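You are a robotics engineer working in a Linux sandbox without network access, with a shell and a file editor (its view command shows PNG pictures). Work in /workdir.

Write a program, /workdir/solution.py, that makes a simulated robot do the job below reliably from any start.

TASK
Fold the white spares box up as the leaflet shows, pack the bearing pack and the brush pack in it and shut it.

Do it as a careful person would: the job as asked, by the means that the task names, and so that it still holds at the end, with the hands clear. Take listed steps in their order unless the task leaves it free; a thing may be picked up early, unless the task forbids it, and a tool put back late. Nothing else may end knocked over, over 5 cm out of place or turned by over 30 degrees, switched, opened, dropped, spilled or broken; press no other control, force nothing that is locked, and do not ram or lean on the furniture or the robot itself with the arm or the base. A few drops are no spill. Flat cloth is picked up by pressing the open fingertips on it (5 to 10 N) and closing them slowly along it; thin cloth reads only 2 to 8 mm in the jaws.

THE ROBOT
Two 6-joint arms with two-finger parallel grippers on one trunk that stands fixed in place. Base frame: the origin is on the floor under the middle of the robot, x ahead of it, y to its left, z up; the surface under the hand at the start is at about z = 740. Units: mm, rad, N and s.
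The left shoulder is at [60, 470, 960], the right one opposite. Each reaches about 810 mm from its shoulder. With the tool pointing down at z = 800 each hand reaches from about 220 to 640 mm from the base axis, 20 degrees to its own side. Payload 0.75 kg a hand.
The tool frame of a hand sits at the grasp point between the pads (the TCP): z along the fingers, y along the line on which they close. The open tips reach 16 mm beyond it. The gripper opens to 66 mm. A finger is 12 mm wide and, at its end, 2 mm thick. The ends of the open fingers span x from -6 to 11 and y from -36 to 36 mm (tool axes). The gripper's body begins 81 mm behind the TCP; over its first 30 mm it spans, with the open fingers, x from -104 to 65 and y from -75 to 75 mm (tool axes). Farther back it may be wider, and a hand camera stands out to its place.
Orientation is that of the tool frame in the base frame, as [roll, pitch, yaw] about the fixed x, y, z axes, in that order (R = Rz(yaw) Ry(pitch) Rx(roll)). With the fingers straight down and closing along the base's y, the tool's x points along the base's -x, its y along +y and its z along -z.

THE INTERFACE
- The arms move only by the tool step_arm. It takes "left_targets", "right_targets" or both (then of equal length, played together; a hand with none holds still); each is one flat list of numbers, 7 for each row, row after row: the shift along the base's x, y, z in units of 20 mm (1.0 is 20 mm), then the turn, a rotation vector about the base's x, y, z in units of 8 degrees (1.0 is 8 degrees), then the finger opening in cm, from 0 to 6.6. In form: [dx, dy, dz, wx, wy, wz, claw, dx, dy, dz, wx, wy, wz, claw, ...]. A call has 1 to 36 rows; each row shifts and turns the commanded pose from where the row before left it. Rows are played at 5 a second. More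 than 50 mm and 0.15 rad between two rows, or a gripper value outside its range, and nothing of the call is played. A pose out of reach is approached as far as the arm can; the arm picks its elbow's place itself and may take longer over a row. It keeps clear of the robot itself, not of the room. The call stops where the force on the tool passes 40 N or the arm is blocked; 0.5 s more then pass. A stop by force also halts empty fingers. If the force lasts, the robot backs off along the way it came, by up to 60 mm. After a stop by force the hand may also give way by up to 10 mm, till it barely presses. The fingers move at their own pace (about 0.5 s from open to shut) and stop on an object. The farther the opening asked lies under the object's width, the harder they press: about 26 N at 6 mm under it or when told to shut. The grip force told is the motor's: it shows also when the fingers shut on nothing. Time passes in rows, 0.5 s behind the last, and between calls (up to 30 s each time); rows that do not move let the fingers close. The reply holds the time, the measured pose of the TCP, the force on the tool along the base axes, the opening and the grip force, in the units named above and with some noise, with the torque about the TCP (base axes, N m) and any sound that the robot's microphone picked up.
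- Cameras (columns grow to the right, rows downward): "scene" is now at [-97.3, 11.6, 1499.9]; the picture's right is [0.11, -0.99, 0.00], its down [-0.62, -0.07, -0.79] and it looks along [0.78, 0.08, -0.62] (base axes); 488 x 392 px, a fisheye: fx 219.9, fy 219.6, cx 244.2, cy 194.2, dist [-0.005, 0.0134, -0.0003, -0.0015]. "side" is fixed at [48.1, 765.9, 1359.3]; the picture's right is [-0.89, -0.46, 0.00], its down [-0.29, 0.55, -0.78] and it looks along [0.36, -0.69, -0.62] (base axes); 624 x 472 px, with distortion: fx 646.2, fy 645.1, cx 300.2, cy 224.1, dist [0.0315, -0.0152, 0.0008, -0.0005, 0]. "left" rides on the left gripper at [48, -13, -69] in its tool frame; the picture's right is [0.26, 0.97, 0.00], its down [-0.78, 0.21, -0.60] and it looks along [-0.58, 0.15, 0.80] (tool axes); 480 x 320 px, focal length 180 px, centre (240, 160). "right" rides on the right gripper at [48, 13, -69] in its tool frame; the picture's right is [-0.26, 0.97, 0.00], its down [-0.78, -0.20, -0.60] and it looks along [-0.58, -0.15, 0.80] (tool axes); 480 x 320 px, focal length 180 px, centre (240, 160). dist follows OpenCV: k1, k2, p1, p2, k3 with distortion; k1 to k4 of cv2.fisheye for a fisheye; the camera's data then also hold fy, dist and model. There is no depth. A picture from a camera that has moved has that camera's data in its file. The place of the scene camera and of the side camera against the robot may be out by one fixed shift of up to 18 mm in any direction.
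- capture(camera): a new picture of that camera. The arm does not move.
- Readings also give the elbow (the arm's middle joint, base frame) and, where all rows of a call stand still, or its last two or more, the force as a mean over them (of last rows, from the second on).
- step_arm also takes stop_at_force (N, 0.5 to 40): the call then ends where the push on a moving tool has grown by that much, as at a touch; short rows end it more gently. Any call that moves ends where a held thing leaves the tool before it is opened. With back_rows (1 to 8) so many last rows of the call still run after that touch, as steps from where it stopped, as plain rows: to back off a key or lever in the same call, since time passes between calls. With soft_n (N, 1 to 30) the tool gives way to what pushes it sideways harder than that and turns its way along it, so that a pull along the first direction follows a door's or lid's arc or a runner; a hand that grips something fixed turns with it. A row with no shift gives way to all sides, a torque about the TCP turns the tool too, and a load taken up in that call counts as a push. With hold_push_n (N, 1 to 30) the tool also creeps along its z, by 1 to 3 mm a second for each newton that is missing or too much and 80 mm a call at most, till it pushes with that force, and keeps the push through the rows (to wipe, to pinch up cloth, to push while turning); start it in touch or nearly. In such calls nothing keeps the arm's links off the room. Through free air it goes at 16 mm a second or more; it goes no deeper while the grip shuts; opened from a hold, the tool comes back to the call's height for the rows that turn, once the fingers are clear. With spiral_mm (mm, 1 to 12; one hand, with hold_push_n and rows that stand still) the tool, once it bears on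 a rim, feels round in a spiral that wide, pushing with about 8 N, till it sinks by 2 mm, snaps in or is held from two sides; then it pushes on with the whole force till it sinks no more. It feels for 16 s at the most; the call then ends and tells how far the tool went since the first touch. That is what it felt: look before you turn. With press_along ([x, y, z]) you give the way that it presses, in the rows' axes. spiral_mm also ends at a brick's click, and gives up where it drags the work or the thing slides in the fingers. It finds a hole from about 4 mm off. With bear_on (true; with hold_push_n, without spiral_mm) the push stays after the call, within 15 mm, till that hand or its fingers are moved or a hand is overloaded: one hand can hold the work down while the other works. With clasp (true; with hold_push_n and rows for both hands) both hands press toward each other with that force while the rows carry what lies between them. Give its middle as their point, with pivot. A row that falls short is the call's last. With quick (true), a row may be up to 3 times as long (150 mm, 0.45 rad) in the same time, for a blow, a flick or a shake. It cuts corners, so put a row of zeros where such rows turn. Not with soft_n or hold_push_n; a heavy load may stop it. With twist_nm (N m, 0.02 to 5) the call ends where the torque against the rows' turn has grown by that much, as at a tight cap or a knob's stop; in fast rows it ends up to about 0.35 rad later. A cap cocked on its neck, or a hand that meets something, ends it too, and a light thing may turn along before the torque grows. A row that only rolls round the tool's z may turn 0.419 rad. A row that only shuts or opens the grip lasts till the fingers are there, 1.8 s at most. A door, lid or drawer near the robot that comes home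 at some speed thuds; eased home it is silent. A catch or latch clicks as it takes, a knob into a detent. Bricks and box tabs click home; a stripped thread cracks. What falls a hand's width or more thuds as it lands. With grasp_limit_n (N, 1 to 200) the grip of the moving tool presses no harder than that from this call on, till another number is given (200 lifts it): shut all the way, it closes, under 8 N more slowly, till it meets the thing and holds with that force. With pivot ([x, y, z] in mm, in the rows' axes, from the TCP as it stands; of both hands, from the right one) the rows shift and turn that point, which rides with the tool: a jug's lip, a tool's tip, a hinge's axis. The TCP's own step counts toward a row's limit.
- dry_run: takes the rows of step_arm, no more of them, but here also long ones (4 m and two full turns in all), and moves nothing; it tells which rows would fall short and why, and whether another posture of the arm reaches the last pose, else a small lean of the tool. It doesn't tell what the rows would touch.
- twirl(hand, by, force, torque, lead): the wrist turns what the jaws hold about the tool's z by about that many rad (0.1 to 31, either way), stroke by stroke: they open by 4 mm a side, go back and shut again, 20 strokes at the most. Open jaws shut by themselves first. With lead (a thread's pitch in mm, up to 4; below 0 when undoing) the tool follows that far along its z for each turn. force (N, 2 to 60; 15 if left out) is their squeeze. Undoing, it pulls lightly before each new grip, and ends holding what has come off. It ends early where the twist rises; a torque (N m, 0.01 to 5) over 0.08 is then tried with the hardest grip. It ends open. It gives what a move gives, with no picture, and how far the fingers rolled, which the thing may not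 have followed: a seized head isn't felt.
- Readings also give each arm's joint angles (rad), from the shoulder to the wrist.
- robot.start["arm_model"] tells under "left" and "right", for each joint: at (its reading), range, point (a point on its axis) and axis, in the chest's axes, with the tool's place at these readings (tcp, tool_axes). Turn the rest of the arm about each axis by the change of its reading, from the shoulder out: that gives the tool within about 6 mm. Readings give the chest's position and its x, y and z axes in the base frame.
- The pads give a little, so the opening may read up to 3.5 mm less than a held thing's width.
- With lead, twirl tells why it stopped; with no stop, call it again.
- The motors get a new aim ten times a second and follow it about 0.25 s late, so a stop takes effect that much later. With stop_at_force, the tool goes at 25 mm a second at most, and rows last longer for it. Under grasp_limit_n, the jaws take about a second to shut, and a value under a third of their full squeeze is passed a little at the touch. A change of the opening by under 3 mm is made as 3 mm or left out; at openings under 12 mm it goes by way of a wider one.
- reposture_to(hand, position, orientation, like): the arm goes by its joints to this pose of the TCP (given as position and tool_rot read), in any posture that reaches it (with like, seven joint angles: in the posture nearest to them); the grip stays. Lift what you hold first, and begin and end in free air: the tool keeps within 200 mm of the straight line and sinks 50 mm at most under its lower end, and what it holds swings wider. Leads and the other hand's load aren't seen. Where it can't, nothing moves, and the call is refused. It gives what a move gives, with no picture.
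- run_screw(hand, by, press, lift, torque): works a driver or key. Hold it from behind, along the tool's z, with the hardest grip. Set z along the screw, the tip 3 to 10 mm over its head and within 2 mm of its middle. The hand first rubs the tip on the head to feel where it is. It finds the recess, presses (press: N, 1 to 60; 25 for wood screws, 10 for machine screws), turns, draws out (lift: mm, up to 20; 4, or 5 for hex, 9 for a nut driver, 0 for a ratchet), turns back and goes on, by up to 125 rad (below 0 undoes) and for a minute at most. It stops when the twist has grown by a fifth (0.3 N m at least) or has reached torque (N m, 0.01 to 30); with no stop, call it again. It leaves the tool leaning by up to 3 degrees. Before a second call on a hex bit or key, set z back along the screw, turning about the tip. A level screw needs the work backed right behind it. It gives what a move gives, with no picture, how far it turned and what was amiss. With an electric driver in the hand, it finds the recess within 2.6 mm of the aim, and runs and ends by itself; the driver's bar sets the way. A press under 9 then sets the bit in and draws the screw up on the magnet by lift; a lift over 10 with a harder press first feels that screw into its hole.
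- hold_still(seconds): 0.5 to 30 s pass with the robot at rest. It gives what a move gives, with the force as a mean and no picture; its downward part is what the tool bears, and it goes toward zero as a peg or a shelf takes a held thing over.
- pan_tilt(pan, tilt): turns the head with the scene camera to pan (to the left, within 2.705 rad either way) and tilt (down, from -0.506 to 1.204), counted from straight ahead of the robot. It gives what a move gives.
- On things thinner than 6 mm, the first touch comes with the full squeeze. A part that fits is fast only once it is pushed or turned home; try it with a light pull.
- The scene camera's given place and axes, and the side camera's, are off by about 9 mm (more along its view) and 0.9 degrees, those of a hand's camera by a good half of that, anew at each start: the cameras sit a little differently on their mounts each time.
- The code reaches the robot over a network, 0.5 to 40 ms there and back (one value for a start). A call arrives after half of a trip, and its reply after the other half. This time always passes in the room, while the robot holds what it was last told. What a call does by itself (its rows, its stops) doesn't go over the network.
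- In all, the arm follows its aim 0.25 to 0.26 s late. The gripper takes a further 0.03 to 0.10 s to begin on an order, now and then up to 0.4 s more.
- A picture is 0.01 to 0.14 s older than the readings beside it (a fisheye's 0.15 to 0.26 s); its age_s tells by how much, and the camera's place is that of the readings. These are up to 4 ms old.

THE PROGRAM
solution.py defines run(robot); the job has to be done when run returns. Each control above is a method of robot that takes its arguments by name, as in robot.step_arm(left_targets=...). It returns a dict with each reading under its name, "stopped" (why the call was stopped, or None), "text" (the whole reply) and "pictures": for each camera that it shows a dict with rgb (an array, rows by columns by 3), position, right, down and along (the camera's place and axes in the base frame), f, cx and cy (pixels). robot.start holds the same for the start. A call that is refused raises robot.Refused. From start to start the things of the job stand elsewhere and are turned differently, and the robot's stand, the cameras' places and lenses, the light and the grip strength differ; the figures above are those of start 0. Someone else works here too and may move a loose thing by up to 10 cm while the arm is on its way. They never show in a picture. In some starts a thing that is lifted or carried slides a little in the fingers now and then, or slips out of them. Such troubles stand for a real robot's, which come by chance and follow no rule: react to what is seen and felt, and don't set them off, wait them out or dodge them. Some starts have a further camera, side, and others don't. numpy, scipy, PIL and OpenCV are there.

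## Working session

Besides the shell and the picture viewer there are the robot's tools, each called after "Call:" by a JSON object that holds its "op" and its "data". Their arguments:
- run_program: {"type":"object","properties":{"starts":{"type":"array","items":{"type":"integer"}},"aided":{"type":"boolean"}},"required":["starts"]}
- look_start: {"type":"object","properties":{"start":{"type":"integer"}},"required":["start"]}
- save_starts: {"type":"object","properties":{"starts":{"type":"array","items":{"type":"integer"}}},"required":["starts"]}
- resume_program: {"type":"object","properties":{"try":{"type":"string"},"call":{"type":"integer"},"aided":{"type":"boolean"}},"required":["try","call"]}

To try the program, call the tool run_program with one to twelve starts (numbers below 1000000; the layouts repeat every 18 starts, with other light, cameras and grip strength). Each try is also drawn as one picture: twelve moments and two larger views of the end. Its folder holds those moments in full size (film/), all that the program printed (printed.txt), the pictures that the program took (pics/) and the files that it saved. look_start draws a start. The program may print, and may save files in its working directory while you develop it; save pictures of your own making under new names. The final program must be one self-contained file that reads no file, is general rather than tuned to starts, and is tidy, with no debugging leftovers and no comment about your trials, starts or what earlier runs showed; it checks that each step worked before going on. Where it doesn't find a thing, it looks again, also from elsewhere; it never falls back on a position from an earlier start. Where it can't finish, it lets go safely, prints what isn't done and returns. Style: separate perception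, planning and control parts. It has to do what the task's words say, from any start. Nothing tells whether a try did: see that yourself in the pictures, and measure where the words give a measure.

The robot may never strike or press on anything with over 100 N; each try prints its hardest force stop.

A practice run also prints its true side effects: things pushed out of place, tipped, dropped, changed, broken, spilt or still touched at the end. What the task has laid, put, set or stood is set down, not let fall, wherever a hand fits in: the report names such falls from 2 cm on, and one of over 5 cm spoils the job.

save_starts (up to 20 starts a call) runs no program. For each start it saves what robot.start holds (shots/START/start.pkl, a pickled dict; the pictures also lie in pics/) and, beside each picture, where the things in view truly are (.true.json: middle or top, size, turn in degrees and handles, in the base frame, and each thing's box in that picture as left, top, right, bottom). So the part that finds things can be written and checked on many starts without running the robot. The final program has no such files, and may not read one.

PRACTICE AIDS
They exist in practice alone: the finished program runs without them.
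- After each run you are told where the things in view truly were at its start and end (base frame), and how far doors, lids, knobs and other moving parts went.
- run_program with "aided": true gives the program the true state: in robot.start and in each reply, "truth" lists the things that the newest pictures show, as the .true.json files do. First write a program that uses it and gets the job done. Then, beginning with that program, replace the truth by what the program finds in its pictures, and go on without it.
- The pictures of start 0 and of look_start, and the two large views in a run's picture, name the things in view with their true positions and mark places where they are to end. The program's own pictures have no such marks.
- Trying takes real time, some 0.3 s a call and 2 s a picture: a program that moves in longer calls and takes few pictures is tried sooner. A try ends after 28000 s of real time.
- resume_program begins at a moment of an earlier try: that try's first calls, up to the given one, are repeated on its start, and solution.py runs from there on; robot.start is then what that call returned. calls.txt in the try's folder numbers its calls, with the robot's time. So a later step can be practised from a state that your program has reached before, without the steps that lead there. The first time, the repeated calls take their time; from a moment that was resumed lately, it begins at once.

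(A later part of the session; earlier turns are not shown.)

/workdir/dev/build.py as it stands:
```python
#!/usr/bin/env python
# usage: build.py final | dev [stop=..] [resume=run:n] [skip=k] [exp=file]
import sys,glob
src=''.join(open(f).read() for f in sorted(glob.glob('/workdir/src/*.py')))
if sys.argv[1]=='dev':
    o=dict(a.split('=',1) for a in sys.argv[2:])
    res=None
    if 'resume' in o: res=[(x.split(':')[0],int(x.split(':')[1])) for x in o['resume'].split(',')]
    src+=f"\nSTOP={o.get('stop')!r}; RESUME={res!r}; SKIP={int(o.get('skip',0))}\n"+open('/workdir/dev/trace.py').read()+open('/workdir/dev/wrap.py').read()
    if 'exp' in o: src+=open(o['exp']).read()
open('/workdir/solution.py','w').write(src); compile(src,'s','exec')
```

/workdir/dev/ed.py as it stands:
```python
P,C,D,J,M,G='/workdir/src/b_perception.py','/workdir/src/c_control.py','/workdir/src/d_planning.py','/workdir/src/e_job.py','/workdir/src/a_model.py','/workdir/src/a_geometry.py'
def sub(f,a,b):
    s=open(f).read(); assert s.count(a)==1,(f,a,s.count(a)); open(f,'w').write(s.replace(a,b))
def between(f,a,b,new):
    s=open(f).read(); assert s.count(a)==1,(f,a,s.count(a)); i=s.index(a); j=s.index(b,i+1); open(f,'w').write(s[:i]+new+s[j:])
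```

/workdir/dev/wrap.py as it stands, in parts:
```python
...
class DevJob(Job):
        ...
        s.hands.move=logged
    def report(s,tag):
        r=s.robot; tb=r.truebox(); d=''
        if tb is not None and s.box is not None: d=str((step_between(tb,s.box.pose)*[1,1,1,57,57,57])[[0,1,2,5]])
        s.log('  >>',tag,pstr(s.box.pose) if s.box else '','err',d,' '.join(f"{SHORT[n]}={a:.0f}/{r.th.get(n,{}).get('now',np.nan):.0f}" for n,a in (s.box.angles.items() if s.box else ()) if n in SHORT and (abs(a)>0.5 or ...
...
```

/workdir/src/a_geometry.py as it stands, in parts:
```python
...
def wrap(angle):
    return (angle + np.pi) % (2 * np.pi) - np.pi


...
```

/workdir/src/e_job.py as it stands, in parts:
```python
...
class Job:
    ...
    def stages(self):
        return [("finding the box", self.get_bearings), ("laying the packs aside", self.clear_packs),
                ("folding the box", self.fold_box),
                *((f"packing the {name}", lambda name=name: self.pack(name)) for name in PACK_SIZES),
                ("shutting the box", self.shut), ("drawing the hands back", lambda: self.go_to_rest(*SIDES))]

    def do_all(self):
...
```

Call:
{"op": "run_program", "data": {"starts": [110,114,120,121,122,123,124,125], "aided": true}}

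```text
start 110: the program ran to its end; ended at 58 s after 36 calls; force stops 0; side effects: none; picture: runs/053_start110/film.png
truly, at the start (base frame, mm): white spares box middle [396.0, 147.0, 741.0], turned 33.0 degrees; bearing pack middle [292.0, -163.0, 748.0], turned -12.0 degrees; white spares box inside top [395.0, 148.0, 743.0], turned 33.0 degrees; brush pack middle [473.0, -205.0, 748.0], turned 43.0 degrees; white spares box left side middle [304.0, 88.0, 741.0], turned to -0.0 degrees (shut 90.0, open 0.0); white spares box left front ear middle [363.0, -3.0, 741.0], turned to -0.0 degrees (shut 90.0, open 0.0); white spares box left back ear middle [246.0, 178.0, 741.0], turned to 0.0 degrees (shut 90.0, open 0.0); white spares box front wall middle [455.0, 55.0, 741.0], turned to -0.0 degrees (shut 90.0, open 0.0); white spares box back wall middle [336.0, 239.0, 741.0], turned to -0.0 degrees (shut 90.0, open 0.0); white spares box wall top middle [472.0, 30.0, 741.0], turned to -0.0 degrees (shut 90.0, open 0.0); white spares box inner wall middle [489.0, 4.0, 741.0], turned to -0.0 degrees (shut 90.0, open 0.0); white spares box right side middle [487.0, 207.0, 741.0], turned to -0.0 degrees (shut 90.0, open 0.0); white spares box right front ear middle [546.0, 116.0, 741.0], turned to -0.0 degrees (shut 90.0, open 0.0); white spares box right back ear middle [428.0, 297.0, 741.0], turned to 0.0 degrees (shut 90.0, open 0.0); white spares box left lid wing middle [195.0, 275.0, 741.0], turned to 0.0 degrees (shut 90.0, open 0.0); white spares box lid middle [279.0, 326.0, 741.0], turned to -0.0 degrees (shut 90.0, open 0.0)
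truly, at the end (base frame, mm): white spares box middle [396.0, 147.0, 741.0], turned 33.0 degrees; bearing pack middle [292.0, -163.0, 748.0], turned -12.0 degrees; white spares box inside top [395.0, 148.0, 743.0], turned 33.0 degrees; brush pack middle [473.0, -205.0, 748.0], turned 43.0 degrees; white spares box right lid wing middle [360.0, 382.0, 741.0], turned to 0.0 degrees (shut 90.0, open 0.0); white spares box lid flap middle [225.0, 409.0, 741.0], turned to 0.0 degrees (shut 90.0, open 0.0); white spares box lid middle [279.0, 326.0, 741.0], turned to -0.0 degrees (shut 90.0, open 0.0); white spares box right back ear middle [428.0, 297.0, 741.0], turned to 0.0 degrees (shut 90.0, open 0.0); white spares box left lid wing middle [195.0, 275.0, 741.0], turned to 0.0 degrees (shut 90.0, open 0.0); white spares box back wall middle [336.0, 239.0, 741.0], turned to -0.0 degrees (shut 90.0, open 0.0); white spares box left back ear middle [246.0, 178.0, 741.0], turned to 0.0 degrees (shut 90.0, open 0.0); white spares box right side middle [487.0, 207.0, 741.0], turned to -0.0 degrees (shut 90.0, open 0.0); white spares box left side middle [304.0, 88.0, 741.0], turned to -0.0 degrees (shut 90.0, open 0.0)
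truly, parts that move: white spares box left side turns from 90 (shut) to 0 (open) degrees: -0 at the start, -0 to -0 on the way, -0 at the end; white spares box left front ear turns from 90 (shut) to 0 (open) degrees: -0 at the start, -0 to -0 on the way, -0 at the end; white spares box left back ear turns from 90 (shut) to 0 (open) degrees: 0 at the start, 0 to 0 on the way, 0 at the end; white spares box front wall turns from 90 (shut) to 0 (open) degrees: -0 at the start, -0 to -0 on the way, -0 at the end; white spares box back wall turns from 90 (shut) to 0 (open) degrees: -0 at the start, -0 to -0 on the way, -0 at the end; white spares box wall top turns from 90 (shut) to 0 (open) degrees: -0 at the start, -0 to -0 on the way, -0 at the end; white spares box inner wall turns from 90 (shut) to 0 (open) degrees: -0 at the start, -0 to -0 on the way, -0 at the end; white spares box right side turns from 90 (shut) to 0 (open) degrees: -0 at the start, -0 to -0 on the way, -0 at the end
EXC

start 114: the program ran to its end; ended at 61 s after 35 calls; force stops 0; side effects: none; picture: runs/053_start114/film.png
truly, at the start (base frame, mm): white spares box middle [321.0, 182.0, 741.0], turned 12.0 degrees; bearing pack middle [273.0, -161.0, 748.0], turned 5.0 degrees; white spares box inside top [321.0, 183.0, 743.0], turned 12.0 degrees; brush pack middle [328.0, -88.0, 748.0], turned 12.0 degrees; white spares box front wall middle [344.0, 75.0, 741.0], turned to -0.0 degrees (shut 90.0, open 0.0); white spares box wall top middle [351.0, 45.0, 741.0], turned to -0.0 degrees (shut 90.0, open 0.0); white spares box left side middle [214.0, 158.0, 741.0], turned to -0.0 degrees (shut 90.0, open 0.0); white spares box left front ear middle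 [237.0, 53.0, 741.0], turned to -0.0 degrees (shut 90.0, open 0.0); white spares box right side middle [428.0, 205.0, 741.0], turned to -0.0 degrees (shut 90.0, open 0.0); white spares box inner wall middle [357.0, 15.0, 741.0], turned to -0.0 degrees (shut 90.0, open 0.0); white spares box right front ear middle [450.0, 99.0, 741.0], turned to -0.0 degrees (shut 90.0, open 0.0); white spares box back wall middle [298.0, 288.0, 741.0], turned to -0.0 degrees (shut 90.0, open 0.0); white spares box left back ear middle [192.0, 264.0, 741.0], turned to 0.0 degrees (shut 90.0, open 0.0); white spares box right back ear middle [405.0, 310.0, 741.0], turned to 0.0 degrees (shut 90.0, open 0.0); white spares box lid middle [276.0, 390.0, 741.0], turned to -0.0 degrees (shut 90.0, open 0.0); white spares box left lid wing middle [179.0, 372.0, 741.0], turned to 0.0 degrees (shut 90.0, open 0.0)
truly, at the end (base frame, mm): white spares box middle [321.0, 182.0, 741.0], turned 12.0 degrees; bearing pack middle [273.0, -161.0, 748.0], turned 5.0 degrees; white spares box inside top [321.0, 183.0, 743.0], turned 12.0 degrees; brush pack middle [328.0, -88.0, 748.0], turned 12.0 degrees; white spares box lid middle [276.0, 390.0, 741.0], turned to -0.0 degrees (shut 90.0, open 0.0); white spares box right lid wing middle [371.0, 414.0, 741.0], turned to 0.0 degrees (shut 90.0, open 0.0); white spares box lid flap middle [255.0, 487.0, 741.0], turned to 0.0 degrees (shut 90.0, open 0.0); white spares box back wall middle [298.0, 288.0, 741.0], turned to -0.0 degrees (shut 90.0, open 0.0); white spares box left lid wing middle [179.0, 372.0, 741.0], turned to 0.0 degrees (shut 90.0, open 0.0); white spares box right back ear middle [405.0, 310.0, 741.0], turned to 0.0 degrees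 (shut 90.0, open 0.0); white spares box left back ear middle [192.0, 264.0, 741.0], turned to 0.0 degrees (shut 90.0, open 0.0); white spares box right side middle [428.0, 205.0, 741.0], turned to -0.0 degrees (shut 90.0, open 0.0); white spares box left side middle [214.0, 158.0, 741.0], turned to -0.0 degrees (shut 90.0, open 0.0); white spares box front wall middle [344.0, 75.0, 741.0], turned to -0.0 degrees (shut 90.0, open 0.0); white spares box right front ear middle [450.0, 99.0, 741.0], turned to -0.0 degrees (shut 90.0, open 0.0); white spares box left front ear middle [237.0, 53.0, 741.0], turned to -0.0 degrees (shut 90.0, open 0.0)
truly, parts that move: white spares box front wall turns from 90 (shut) to 0 (open) degrees: -0 at the start, -0 to -0 on the way, -0 at the end; white spares box wall top turns from 90 (shut) to 0 (open) degrees: -0 at the start, -0 to -0 on the way, -0 at the end; white spares box left side turns from 90 (shut) to 0 (open) degrees: -0 at the start, -0 to -0 on the way, -0 at the end; white spares box left front ear turns from 90 (shut) to 0 (open) degrees: -0 at the start, -0 to -0 on the way, -0 at the end; white spares box right side turns from 90 (shut) to 0 (open) degrees: -0 at the start, -0 to -0 on the way, -0 at the end; white spares box inner wall turns from 90 (shut) to 0 (open) degrees: -0 at the start, -0 to -0 on the way, -0 at the end; white spares box right front ear turns from 90 (shut) to 0 (open) degrees: -0 at the start, -0 to -0 on the way, -0 at the end; white spares box back wall turns from 90 (shut) to 0 (open) degrees: -0 at the start, -0 to -0 on the way, -0 at the end
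EXC

start 120: the program ran to its end; ended at 58 s after 36 calls; force stops 0; side effects: none; picture: runs/053_start120/film.png
truly, at the start (base frame, mm): white spares box middle [424.0, 135.0, 741.0], turned 27.0 degrees; bearing pack middle [322.0, -236.0, 748.0], turned -19.0 degrees; white spares box inside top [423.0, 137.0, 743.0], turned 27.0 degrees; brush pack middle [319.0, -84.0, 748.0], turned -12.0 degrees; white spares box left front ear middle [375.0, -10.0, 741.0], turned to -0.0 degrees (shut 90.0, open 0.0); white spares box left side middle [327.0, 86.0, 741.0], turned to -0.0 degrees (shut 90.0, open 0.0); white spares box left back ear middle [279.0, 182.0, 741.0], turned to 0.0 degrees (shut 90.0, open 0.0); white spares box back wall middle [375.0, 233.0, 741.0], turned to -0.0 degrees (shut 90.0, open 0.0); white spares box inner wall middle [501.0, -17.0, 741.0], turned to -0.0 degrees (shut 90.0, open 0.0); white spares box wall top middle [487.0, 10.0, 741.0], turned to -0.0 degrees (shut 90.0, open 0.0); white spares box front wall middle [473.0, 37.0, 741.0], turned to -0.0 degrees (shut 90.0, open 0.0); white spares box left lid wing middle [239.0, 285.0, 741.0], turned to 0.0 degrees (shut 90.0, open 0.0); white spares box lid middle [329.0, 326.0, 741.0], turned to 0.0 degrees (shut 90.0, open 0.0); white spares box right side middle [522.0, 184.0, 741.0], turned to -0.0 degrees (shut 90.0, open 0.0); white spares box right back ear middle [473.0, 280.0, 741.0], turned to 0.0 degrees (shut 90.0, open 0.0); white spares box right lid wing middle [415.0, 373.0, 741.0], turned to 0.0 degrees (shut 90.0, open 0.0)
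truly, at the end (base frame, mm): white spares box middle [424.0, 135.0, 741.0], turned 27.0 degrees; bearing pack middle [322.0, -236.0, 748.0], turned -19.0 degrees; white spares box inside top [423.0, 137.0, 743.0], turned 27.0 degrees; brush pack middle [319.0, -84.0, 748.0], turned -12.0 degrees; white spares box lid flap middle [284.0, 414.0, 741.0], turned to 0.0 degrees (shut 90.0, open 0.0); white spares box lid middle [329.0, 326.0, 741.0], turned to 0.0 degrees (shut 90.0, open 0.0); white spares box right lid wing middle [415.0, 373.0, 741.0], turned to 0.0 degrees (shut 90.0, open 0.0); white spares box left lid wing middle [239.0, 285.0, 741.0], turned to 0.0 degrees (shut 90.0, open 0.0); white spares box back wall middle [375.0, 233.0, 741.0], turned to -0.0 degrees (shut 90.0, open 0.0); white spares box right back ear middle [473.0, 280.0, 741.0], turned to 0.0 degrees (shut 90.0, open 0.0); white spares box left back ear middle [279.0, 182.0, 741.0], turned to 0.0 degrees (shut 90.0, open 0.0); white spares box right side middle [522.0, 184.0, 741.0], turned to -0.0 degrees (shut 90.0, open 0.0); white spares box left side middle [327.0, 86.0, 741.0], turned to -0.0 degrees (shut 90.0, open 0.0)
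truly, parts that move: white spares box left front ear turns from 90 (shut) to 0 (open) degrees: -0 at the start, -0 to -0 on the way, -0 at the end; white spares box left side turns from 90 (shut) to 0 (open) degrees: -0 at the start, -0 to -0 on the way, -0 at the end; white spares box left back ear turns from 90 (shut) to 0 (open) degrees: 0 at the start, 0 to 0 on the way, 0 at the end; white spares box back wall turns from 90 (shut) to 0 (open) degrees: -0 at the start, -0 to -0 on the way, -0 at the end; white spares box inner wall turns from 90 (shut) to 0 (open) degrees: -0 at the start, -0 to -0 on the way, -0 at the end; white spares box wall top turns from 90 (shut) to 0 (open) degrees: -0 at the start, -0 to -0 on the way, -0 at the end; white spares box front wall turns from 90 (shut) to 0 (open) degrees: -0 at the start, -0 to -0 on the way, -0 at the end; white spares box left lid wing turns from 90 (shut) to 0 (open) degrees: 0 at the start, 0 to 0 on the way, 0 at the end
EXC

start 121: the program ran to its end; ended at 59 s after 35 calls; force stops 0; side effects: none; picture: runs/053_start121/film.png
truly, at the start (base frame, mm): white spares box middle [391.0, 78.0, 741.0], turned -28.0 degrees; bearing pack middle [336.0, -176.0, 748.0], turned 31.0 degrees; white spares box inside top [392.0, 79.0, 743.0], turned -28.0 degrees; brush pack middle [547.0, -171.0, 748.0], turned 20.0 degrees; white spares box left side middle [295.0, 130.0, 741.0], turned to -0.0 degrees (shut 90.0, open 0.0); white spares box inner wall middle [310.0, -72.0, 742.0], turned to 0.0 degrees (shut 90.0, open 0.0); white spares box left back ear middle [346.0, 224.0, 741.0], turned to 0.0 degrees (shut 90.0, open 0.0); white spares box back wall middle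 [443.0, 174.0, 741.0], turned to 0.0 degrees (shut 90.0, open 0.0); white spares box left front ear middle [244.0, 35.0, 742.0], turned to -0.0 degrees (shut 90.0, open 0.0); white spares box front wall middle [339.0, -18.0, 742.0], turned to 0.0 degrees (shut 90.0, open 0.0); white spares box wall top middle [325.0, -46.0, 742.0], turned to 0.0 degrees (shut 90.0, open 0.0); white spares box right front ear middle [436.0, -69.0, 742.0], turned to 0.0 degrees (shut 90.0, open 0.0); white spares box right side middle [487.0, 26.0, 741.0], turned to 0.0 degrees (shut 90.0, open 0.0); white spares box right back ear middle [538.0, 121.0, 741.0], turned to 0.0 degrees (shut 90.0, open 0.0); white spares box left lid wing middle [408.0, 315.0, 741.0], turned to 0.0 degrees (shut 90.0, open 0.0); white spares box lid middle [492.0, 266.0, 741.0], turned to 0.0 degrees (shut 90.0, open 0.0)
truly, at the end (base frame, mm): white spares box middle [391.0, 78.0, 741.0], turned -28.0 degrees; bearing pack middle [336.0, -176.0, 748.0], turned 31.0 degrees; white spares box inside top [392.0, 79.0, 743.0], turned -28.0 degrees; brush pack middle [547.0, -171.0, 748.0], turned 20.0 degrees; white spares box left lid wing middle [408.0, 315.0, 741.0], turned to 0.0 degrees (shut 90.0, open 0.0); white spares box left back ear middle [346.0, 224.0, 741.0], turned to 0.0 degrees (shut 90.0, open 0.0); white spares box lid middle [492.0, 266.0, 741.0], turned to 0.0 degrees (shut 90.0, open 0.0); white spares box lid flap middle [540.0, 353.0, 741.0], turned to 0.0 degrees (shut 90.0, open 0.0); white spares box back wall middle [443.0, 174.0, 741.0], turned to 0.0 degrees (shut 90.0, open 0.0); white spares box left side middle [295.0, 130.0, 741.0], turned to -0.0 degrees (shut 90.0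, open 0.0); white spares box right lid wing middle [581.0, 222.0, 741.0], turned to 0.0 degrees (shut 90.0, open 0.0); white spares box inner wall middle [310.0, -72.0, 742.0], turned to 0.0 degrees (shut 90.0, open 0.0); white spares box wall top middle [325.0, -46.0, 742.0], turned to 0.0 degrees (shut 90.0, open 0.0); white spares box right front ear middle [436.0, -69.0, 742.0], turned to 0.0 degrees (shut 90.0, open 0.0); white spares box right back ear middle [538.0, 121.0, 741.0], turned to 0.0 degrees (shut 90.0, open 0.0)
truly, parts that move: white spares box left side turns from 90 (shut) to 0 (open) degrees: -0 at the start, -0 to -0 on the way, -0 at the end; white spares box inner wall turns from 90 (shut) to 0 (open) degrees: 0 at the start, 0 to 0 on the way, 0 at the end; white spares box left back ear turns from 90 (shut) to 0 (open) degrees: 0 at the start, 0 to 0 on the way, 0 at the end; white spares box back wall turns from 90 (shut) to 0 (open) degrees: 0 at the start, 0 to 0 on the way, 0 at the end; white spares box left front ear turns from 90 (shut) to 0 (open) degrees: -0 at the start, -0 to -0 on the way, -0 at the end; white spares box front wall turns from 90 (shut) to 0 (open) degrees: 0 at the start, 0 to 0 on the way, 0 at the end; white spares box wall top turns from 90 (shut) to 0 (open) degrees: 0 at the start, 0 to 0 on the way, 0 at the end; white spares box right front ear turns from 90 (shut) to 0 (open) degrees: 0 at the start, 0 to 0 on the way, 0 at the end
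EXC

start 122: the program ran to its end; ended at 58 s after 35 calls; force stops 0; side effects: none; picture: runs/053_start122/film.png
truly, at the start (base frame, mm): white spares box middle [452.0, 123.0, 741.0], turned -4.0 degrees; bearing pack middle [291.0, -177.0, 748.0], turned -34.0 degrees; white spares box inside top [452.0, 124.0, 743.0], turned -4.0 degrees; brush pack middle [464.0, -177.0, 748.0], turned -28.0 degrees; white spares box left side middle [343.0, 130.0, 741.0], turned to -0.0 degrees (shut 90.0, open 0.0); white spares box left front ear middle [337.0, 22.0, 741.0], turned to -0.0 degrees (shut 90.0, open 0.0); white spares box left back ear middle [350.0, 237.0, 741.0], turned to 0.0 degrees (shut 90.0, open 0.0); white spares box front wall middle [445.0, 14.0, 741.0], turned to -0.0 degrees (shut 90.0, open 0.0); white spares box wall top middle [443.0, -17.0, 741.0], turned to -0.0 degrees (shut 90.0, open 0.0); white spares box inner wall middle [441.0, -48.0, 741.0], turned to -0.0 degrees (shut 90.0, open 0.0); white spares box back wall middle [459.0, 232.0, 741.0], turned to -0.0 degrees (shut 90.0, open 0.0); white spares box left lid wing middle [368.0, 345.0, 741.0], turned to 0.0 degrees (shut 90.0, open 0.0); white spares box right side middle [561.0, 116.0, 741.0], turned to -0.0 degrees (shut 90.0, open 0.0); white spares box right front ear middle [554.0, 8.0, 741.0], turned to -0.0 degrees (shut 90.0, open 0.0); white spares box lid middle [466.0, 335.0, 741.0], turned to 0.0 degrees (shut 90.0, open 0.0)
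truly, at the end (base frame, mm): white spares box middle [452.0, 123.0, 741.0], turned -4.0 degrees; bearing pack middle [291.0, -177.0, 748.0], turned -34.0 degrees; white spares box inside top [452.0, 124.0, 743.0], turned -4.0 degrees; brush pack middle [464.0, -177.0, 748.0], turned -28.0 degrees; white spares box left lid wing middle [368.0, 345.0, 741.0], turned to 0.0 degrees (shut 90.0, open 0.0); white spares box lid flap middle [472.0, 435.0, 741.0], turned to 0.0 degrees (shut 90.0, open 0.0); white spares box left back ear middle [350.0, 237.0, 741.0], turned to 0.0 degrees (shut 90.0, open 0.0); white spares box lid middle [466.0, 335.0, 741.0], turned to 0.0 degrees (shut 90.0, open 0.0); white spares box back wall middle [459.0, 232.0, 741.0], turned to -0.0 degrees (shut 90.0, open 0.0); white spares box right lid wing middle [564.0, 333.0, 741.0], turned to 0.0 degrees (shut 90.0, open 0.0); white spares box left side middle [343.0, 130.0, 741.0], turned to -0.0 degrees (shut 90.0, open 0.0); white spares box right back ear middle [568.0, 223.0, 741.0], turned to 0.0 degrees (shut 90.0, open 0.0)
truly, parts that move: white spares box left side turns from 90 (shut) to 0 (open) degrees: -0 at the start, -0 to -0 on the way, -0 at the end; white spares box left front ear turns from 90 (shut) to 0 (open) degrees: -0 at the start, -0 to -0 on the way, -0 at the end; white spares box left back ear turns from 90 (shut) to 0 (open) degrees: 0 at the start, 0 to 0 on the way, 0 at the end; white spares box front wall turns from 90 (shut) to 0 (open) degrees: -0 at the start, -0 to -0 on the way, -0 at the end; white spares box wall top turns from 90 (shut) to 0 (open) degrees: -0 at the start, -0 to -0 on the way, -0 at the end; white spares box inner wall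 turns from 90 (shut) to 0 (open) degrees: -0 at the start, -0 to -0 on the way, -0 at the end; white spares box back wall turns from 90 (shut) to 0 (open) degrees: -0 at the start, -0 to -0 on the way, -0 at the end; white spares box left lid wing turns from 90 (shut) to 0 (open) degrees: 0 at the start, 0 to 0 on the way, 0 at the end
EXC

start 123: the program ran to its end; ended at 61 s after 38 calls; force stops 0; side effects: none; picture: runs/053_start123/film.png
truly, at the start (base frame, mm): white spares box middle [443.0, 40.0, 741.0], turned -16.0 degrees; bearing pack middle [360.0, -247.0, 748.0], turned -7.0 degrees; white spares box inside top [443.0, 42.0, 743.0], turned -16.0 degrees; brush pack middle [476.0, -201.0, 748.0], turned 30.0 degrees; white spares box left side middle [338.0, 71.0, 741.0], turned to -0.0 degrees (shut 90.0, open 0.0); white spares box left front ear middle [308.0, -33.0, 741.0], turned to -0.0 degrees (shut 90.0, open 0.0); white spares box left back ear middle [368.0, 174.0, 741.0], turned to 0.0 degrees (shut 90.0, open 0.0); white spares box front wall middle [412.0, -65.0, 741.0], turned to -0.0 degrees (shut 90.0, open 0.0); white spares box back wall middle [473.0, 145.0, 741.0], turned to -0.0 degrees (shut 90.0, open 0.0); white spares box inner wall middle [395.0, -124.0, 741.0], turned to -0.0 degrees (shut 90.0, open 0.0); white spares box wall top middle [404.0, -94.0, 741.0], turned to -0.0 degrees (shut 90.0, open 0.0); white spares box right side middle [548.0, 10.0, 741.0], turned to -0.0 degrees (shut 90.0, open 0.0); white spares box right front ear middle [518.0, -93.0, 741.0], turned to -0.0 degrees (shut 90.0, open 0.0); white spares box left lid wing middle [409.0, 276.0, 741.0], turned to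 0.0 degrees (shut 90.0, open 0.0); white spares box right back ear middle [577.0, 113.0, 741.0], turned to 0.0 degrees (shut 90.0, open 0.0); white spares box lid middle [502.0, 245.0, 741.0], turned to 0.0 degrees (shut 90.0, open 0.0)
truly, at the end (base frame, mm): white spares box middle [443.0, 40.0, 741.0], turned -16.0 degrees; bearing pack middle [360.0, -247.0, 748.0], turned -7.0 degrees; white spares box inside top [443.0, 42.0, 743.0], turned -16.0 degrees; brush pack middle [476.0, -201.0, 748.0], turned 30.0 degrees; white spares box left lid wing middle [409.0, 276.0, 741.0], turned to 0.0 degrees (shut 90.0, open 0.0); white spares box lid flap middle [530.0, 341.0, 741.0], turned to 0.0 degrees (shut 90.0, open 0.0); white spares box left back ear middle [368.0, 174.0, 741.0], turned to 0.0 degrees (shut 90.0, open 0.0); white spares box lid middle [502.0, 245.0, 741.0], turned to 0.0 degrees (shut 90.0, open 0.0); white spares box inner wall middle [395.0, -124.0, 741.0], turned to -0.0 degrees (shut 90.0, open 0.0); white spares box back wall middle [473.0, 145.0, 741.0], turned to -0.0 degrees (shut 90.0, open 0.0); white spares box wall top middle [404.0, -94.0, 741.0], turned to -0.0 degrees (shut 90.0, open 0.0); white spares box left side middle [338.0, 71.0, 741.0], turned to -0.0 degrees (shut 90.0, open 0.0); white spares box right lid wing middle [597.0, 221.0, 741.0], turned to 0.0 degrees (shut 90.0, open 0.0); white spares box front wall middle [412.0, -65.0, 741.0], turned to -0.0 degrees (shut 90.0, open 0.0); white spares box left front ear middle [308.0, -33.0, 741.0], turned to -0.0 degrees (shut 90.0, open 0.0)
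truly, parts that move: white spares box left side turns from 90 (shut) to 0 (open) degrees: -0 at the start, -0 to -0 on the way, -0 at the end; white spares box left front ear turns from 90 (shut) to 0 (open) degrees: -0 at the start, -0 to -0 on the way, -0 at the end; white spares box left back ear turns from 90 (shut) to 0 (open) degrees: 0 at the start, 0 to 0 on the way, 0 at the end; white spares box front wall turns from 90 (shut) to 0 (open) degrees: -0 at the start, -0 to -0 on the way, -0 at the end; white spares box back wall turns from 90 (shut) to 0 (open) degrees: -0 at the start, -0 to -0 on the way, -0 at the end; white spares box inner wall turns from 90 (shut) to 0 (open) degrees: -0 at the start, -0 to -0 on the way, -0 at the end; white spares box wall top turns from 90 (shut) to 0 (open) degrees: -0 at the start, -0 to -0 on the way, -0 at the end; white spares box right side turns from 90 (shut) to 0 (open) degrees: -0 at the start, -0 to -0 on the way, -0 at the end
EXC

start 124: the program ran to its end; ended at 58 s after 35 calls; force stops 0; side effects: none; picture: runs/053_start124/film.png
truly, at the start (base frame, mm): white spares box middle [426.0, 77.0, 741.0], turned 8.0 degrees; bearing pack middle [291.0, -228.0, 748.0], turned -30.0 degrees; white spares box inside top [426.0, 79.0, 743.0], turned 8.0 degrees; brush pack middle [411.0, -244.0, 748.0], turned -20.0 degrees; white spares box left side middle [318.0, 61.0, 741.0], turned to -0.0 degrees (shut 90.0, open 0.0); white spares box left back ear middle [302.0, 168.0, 741.0], turned to 0.0 degrees (shut 90.0, open 0.0); white spares box back wall middle [410.0, 185.0, 741.0], turned to -0.0 degrees (shut 90.0, open 0.0); white spares box left front ear middle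 [334.0, -45.0, 741.0], turned to -0.0 degrees (shut 90.0, open 0.0); white spares box front wall middle [442.0, -31.0, 741.0], turned to -0.0 degrees (shut 90.0, open 0.0); white spares box inner wall middle [451.0, -92.0, 741.0], turned to -0.0 degrees (shut 90.0, open 0.0); white spares box wall top middle [446.0, -62.0, 741.0], turned to -0.0 degrees (shut 90.0, open 0.0); white spares box right side middle [534.0, 93.0, 741.0], turned to -0.0 degrees (shut 90.0, open 0.0); white spares box left lid wing middle [297.0, 277.0, 741.0], turned to 0.0 degrees (shut 90.0, open 0.0); white spares box lid middle [395.0, 288.0, 741.0], turned to 0.0 degrees (shut 90.0, open 0.0); white spares box right back ear middle [518.0, 199.0, 741.0], turned to 0.0 degrees (shut 90.0, open 0.0); white spares box right front ear middle [549.0, -13.0, 741.0], turned to -0.0 degrees (shut 90.0, open 0.0)
truly, at the end (base frame, mm): white spares box middle [426.0, 77.0, 741.0], turned 8.0 degrees; bearing pack middle [291.0, -228.0, 748.0], turned -30.0 degrees; white spares box inside top [426.0, 79.0, 743.0], turned 8.0 degrees; brush pack middle [411.0, -244.0, 748.0], turned -20.0 degrees; white spares box lid flap middle [380.0, 386.0, 741.0], turned to 0.0 degrees (shut 90.0, open 0.0); white spares box left lid wing middle [297.0, 277.0, 741.0], turned to 0.0 degrees (shut 90.0, open 0.0); white spares box lid middle [395.0, 288.0, 741.0], turned to 0.0 degrees (shut 90.0, open 0.0); white spares box right lid wing middle [491.0, 306.0, 741.0], turned to 0.0 degrees (shut 90.0, open 0.0); white spares box left back ear middle [302.0, 168.0, 741.0], turned to 0.0 degrees (shut 90.0, open 0.0); white spares box back wall middle [410.0, 185.0, 741.0], turned to -0.0 degrees (shut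 90.0, open 0.0); white spares box right back ear middle [518.0, 199.0, 741.0], turned to 0.0 degrees (shut 90.0, open 0.0); white spares box left side middle [318.0, 61.0, 741.0], turned to -0.0 degrees (shut 90.0, open 0.0); white spares box inner wall middle [451.0, -92.0, 741.0], turned to -0.0 degrees (shut 90.0, open 0.0); white spares box left front ear middle [334.0, -45.0, 741.0], turned to -0.0 degrees (shut 90.0, open 0.0)
truly, parts that move: white spares box left side turns from 90 (shut) to 0 (open) degrees: -0 at the start, -0 to -0 on the way, -0 at the end; white spares box left back ear turns from 90 (shut) to 0 (open) degrees: 0 at the start, 0 to 0 on the way, 0 at the end; white spares box back wall turns from 90 (shut) to 0 (open) degrees: -0 at the start, -0 to -0 on the way, -0 at the end; white spares box left front ear turns from 90 (shut) to 0 (open) degrees: -0 at the start, -0 to -0 on the way, -0 at the end; white spares box front wall turns from 90 (shut) to 0 (open) degrees: -0 at the start, -0 to -0 on the way, -0 at the end; white spares box inner wall turns from 90 (shut) to 0 (open) degrees: -0 at the start, -0 to -0 on the way, -0 at the end; white spares box wall top turns from 90 (shut) to 0 (open) degrees: -0 at the start, -0 to -0 on the way, -0 at the end; white spares box right side turns from 90 (shut) to 0 (open) degrees: -0 at the start, -0 to -0 on the way, -0 at the end
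EXC

start 125: the program ran to its end; ended at 57 s after 35 calls; force stops 0; side effects: none; picture: runs/053_start125/film.png
truly, at the start (base frame, mm): white spares box middle [420.0, 94.0, 741.0], turned -4.0 degrees; bearing pack middle [381.0, -154.0, 748.0], turned -23.0 degrees; white spares box inside top [420.0, 96.0, 743.0], turned -4.0 degrees; brush pack middle [567.0, -208.0, 748.0], turned -25.0 degrees; white spares box inner wall middle [409.0, -76.0, 741.0], turned to -0.0 degrees (shut 90.0, open 0.0); white spares box wall top middle [411.0, -46.0, 741.0], turned to -0.0 degrees (shut 90.0, open 0.0); white spares box back wall middle [427.0, 203.0, 741.0], turned to -0.0 degrees (shut 90.0, open 0.0); white spares box left back ear middle [318.0, 208.0, 741.0], turned to 0.0 degrees (shut 90.0, open 0.0); white spares box left side middle [311.0, 101.0, 741.0], turned to -0.0 degrees (shut 90.0, open 0.0); white spares box front wall middle [413.0, -15.0, 741.0], turned to -0.0 degrees (shut 90.0, open 0.0); white spares box left front ear middle [305.0, -6.0, 741.0], turned to -0.0 degrees (shut 90.0, open 0.0); white spares box lid middle [433.0, 307.0, 741.0], turned to 0.0 degrees (shut 90.0, open 0.0); white spares box left lid wing middle [335.0, 316.0, 741.0], turned to 0.0 degrees (shut 90.0, open 0.0); white spares box right back ear middle [535.0, 195.0, 741.0], turned to 0.0 degrees (shut 90.0, open 0.0); white spares box right front ear middle [522.0, -20.0, 741.0], turned to -0.0 degrees (shut 90.0, open 0.0); white spares box right side middle [529.0, 88.0, 741.0], turned to -0.0 degrees (shut 90.0, open 0.0)
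truly, at the end (base frame, mm): white spares box middle [420.0, 94.0, 741.0], turned -4.0 degrees; bearing pack middle [381.0, -154.0, 748.0], turned -23.0 degrees; white spares box inside top [420.0, 96.0, 743.0], turned -4.0 degrees; brush pack middle [567.0, -208.0, 748.0], turned -25.0 degrees; white spares box left lid wing middle [335.0, 316.0, 741.0], turned to 0.0 degrees (shut 90.0, open 0.0); white spares box lid flap middle [439.0, 406.0, 741.0], turned to 0.0 degrees (shut 90.0, open 0.0); white spares box lid middle [433.0, 307.0, 741.0], turned to 0.0 degrees (shut 90.0, open 0.0); white spares box left back ear middle [318.0, 208.0, 741.0], turned to 0.0 degrees (shut 90.0, open 0.0); white spares box back wall middle [427.0, 203.0, 741.0], turned to -0.0 degrees (shut 90.0, open 0.0); white spares box right lid wing middle [531.0, 304.0, 741.0], turned to 0.0 degrees (shut 90.0, open 0.0); white spares box left side middle [311.0, 101.0, 741.0], turned to -0.0 degrees (shut 90.0, open 0.0); white spares box right back ear middle [535.0, 195.0, 741.0], turned to 0.0 degrees (shut 90.0, open 0.0); white spares box inner wall middle [409.0, -76.0, 741.0], turned to -0.0 degrees (shut 90.0, open 0.0)
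truly, parts that move: white spares box inner wall turns from 90 (shut) to 0 (open) degrees: -0 at the start, -0 to -0 on the way, -0 at the end; white spares box wall top turns from 90 (shut) to 0 (open) degrees: -0 at the start, -0 to -0 on the way, -0 at the end; white spares box back wall turns from 90 (shut) to 0 (open) degrees: -0 at the start, -0 to -0 on the way, -0 at the end; white spares box left back ear turns from 90 (shut) to 0 (open) degrees: 0 at the start, 0 to 0 on the way, 0 at the end; white spares box left side turns from 90 (shut) to 0 (open) degrees: -0 at the start, -0 to -0 on the way, -0 at the end; white spares box front wall turns from 90 (shut) to 0 (open) degrees: -0 at the start, -0 to -0 on the way, -0 at the end; white spares box left front ear turns from 90 (shut) to 0 (open) degrees: -0 at the start, -0 to -0 on the way, -0 at the end; white spares box lid turns from 90 (shut) to 0 (open) degrees: 0 at the start, 0 to 0 on the way, 0 at the end
EXC
```

```bash
cd /workdir && tail -20 runs/053_start110/log.txt | cut -c1-200
```

```text
#32 t56 r60      free  r tip[-373.3 -407.3  247.3] lag[-0.4  0.5  1.5] F[ 4. -1.  1.] w66.0 |  
#34 t57 r62   >> find_blank  cpu0.4 (417.3,178.1,740.0,32.0) err [21.7 31.2  0.  -0.9] 
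#35 t57 r63       fit 86 7
#35 t57 r63   >> calibrate_arms 0.4 cpu4.2 (395.1,144.3,738.3,32.5) err [-0.4 -2.6 -1.7 -0.4] 
#36 t58 r64 Traceback (most recent call last):
  File "solution.py", line 2024, in run
    else: st=job.stages()[SKIP:]; job.stages=lambda:st; job.do_all()
                                                        ~~~~~~~~~~^^
  File "solution.py", line 1897, in do_all
    stage()
    ~~~~~^^
  File "solution.py", line 1999, in g
    s.save(tag)
    ~~~~~~^^^^^
  File "solution.py", line 1985, in save
    pickle.dump(plain(dict(job=d,arms=s.hands.arms,table=s.planner.table,n=s.robot.n,th=s.robot.th)),open(f"ck_{s.robot.n}.pkl",'wb')); s.log('CHECKPOINT',name,'call',s.robot.n)
    ~~~~~~~~~~~^^^^^^^^^^^^^^^^^^^^^^^^^^^^^^^^^^^^^^^^^^^^^^^^^^^^^^^^^^^^^^^^^^^^^^^^^^^^^^^^^^^^^^^^^^^^^^^^^^^^^^^^^^^^^^^^^^^^^^^
AttributeError: Can't get local object 'run.<locals>.<lambda>'

#36 t58 r64   >> end (395.1,144.3,738.3,32.5) err [-0.4 -2.6 -1.7 -0.4] 
```

```bash
cd /workdir && python - <<'E'
import sys; sys.path.insert(0,'/workdir/dev')
from ed import *
W='/workdir/dev/wrap.py'
sub(W,'else: st=job.stages()[SKIP:]; job.stages=lambda:st; job.do_all()','else: job.do_all()')
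sub(W,'    def report(s,tag):','    def stages(s): return super().stages()[SKIP:]\n    def report(s,tag):')
E
python dev/build.py dev
```

```text
(no output)
```

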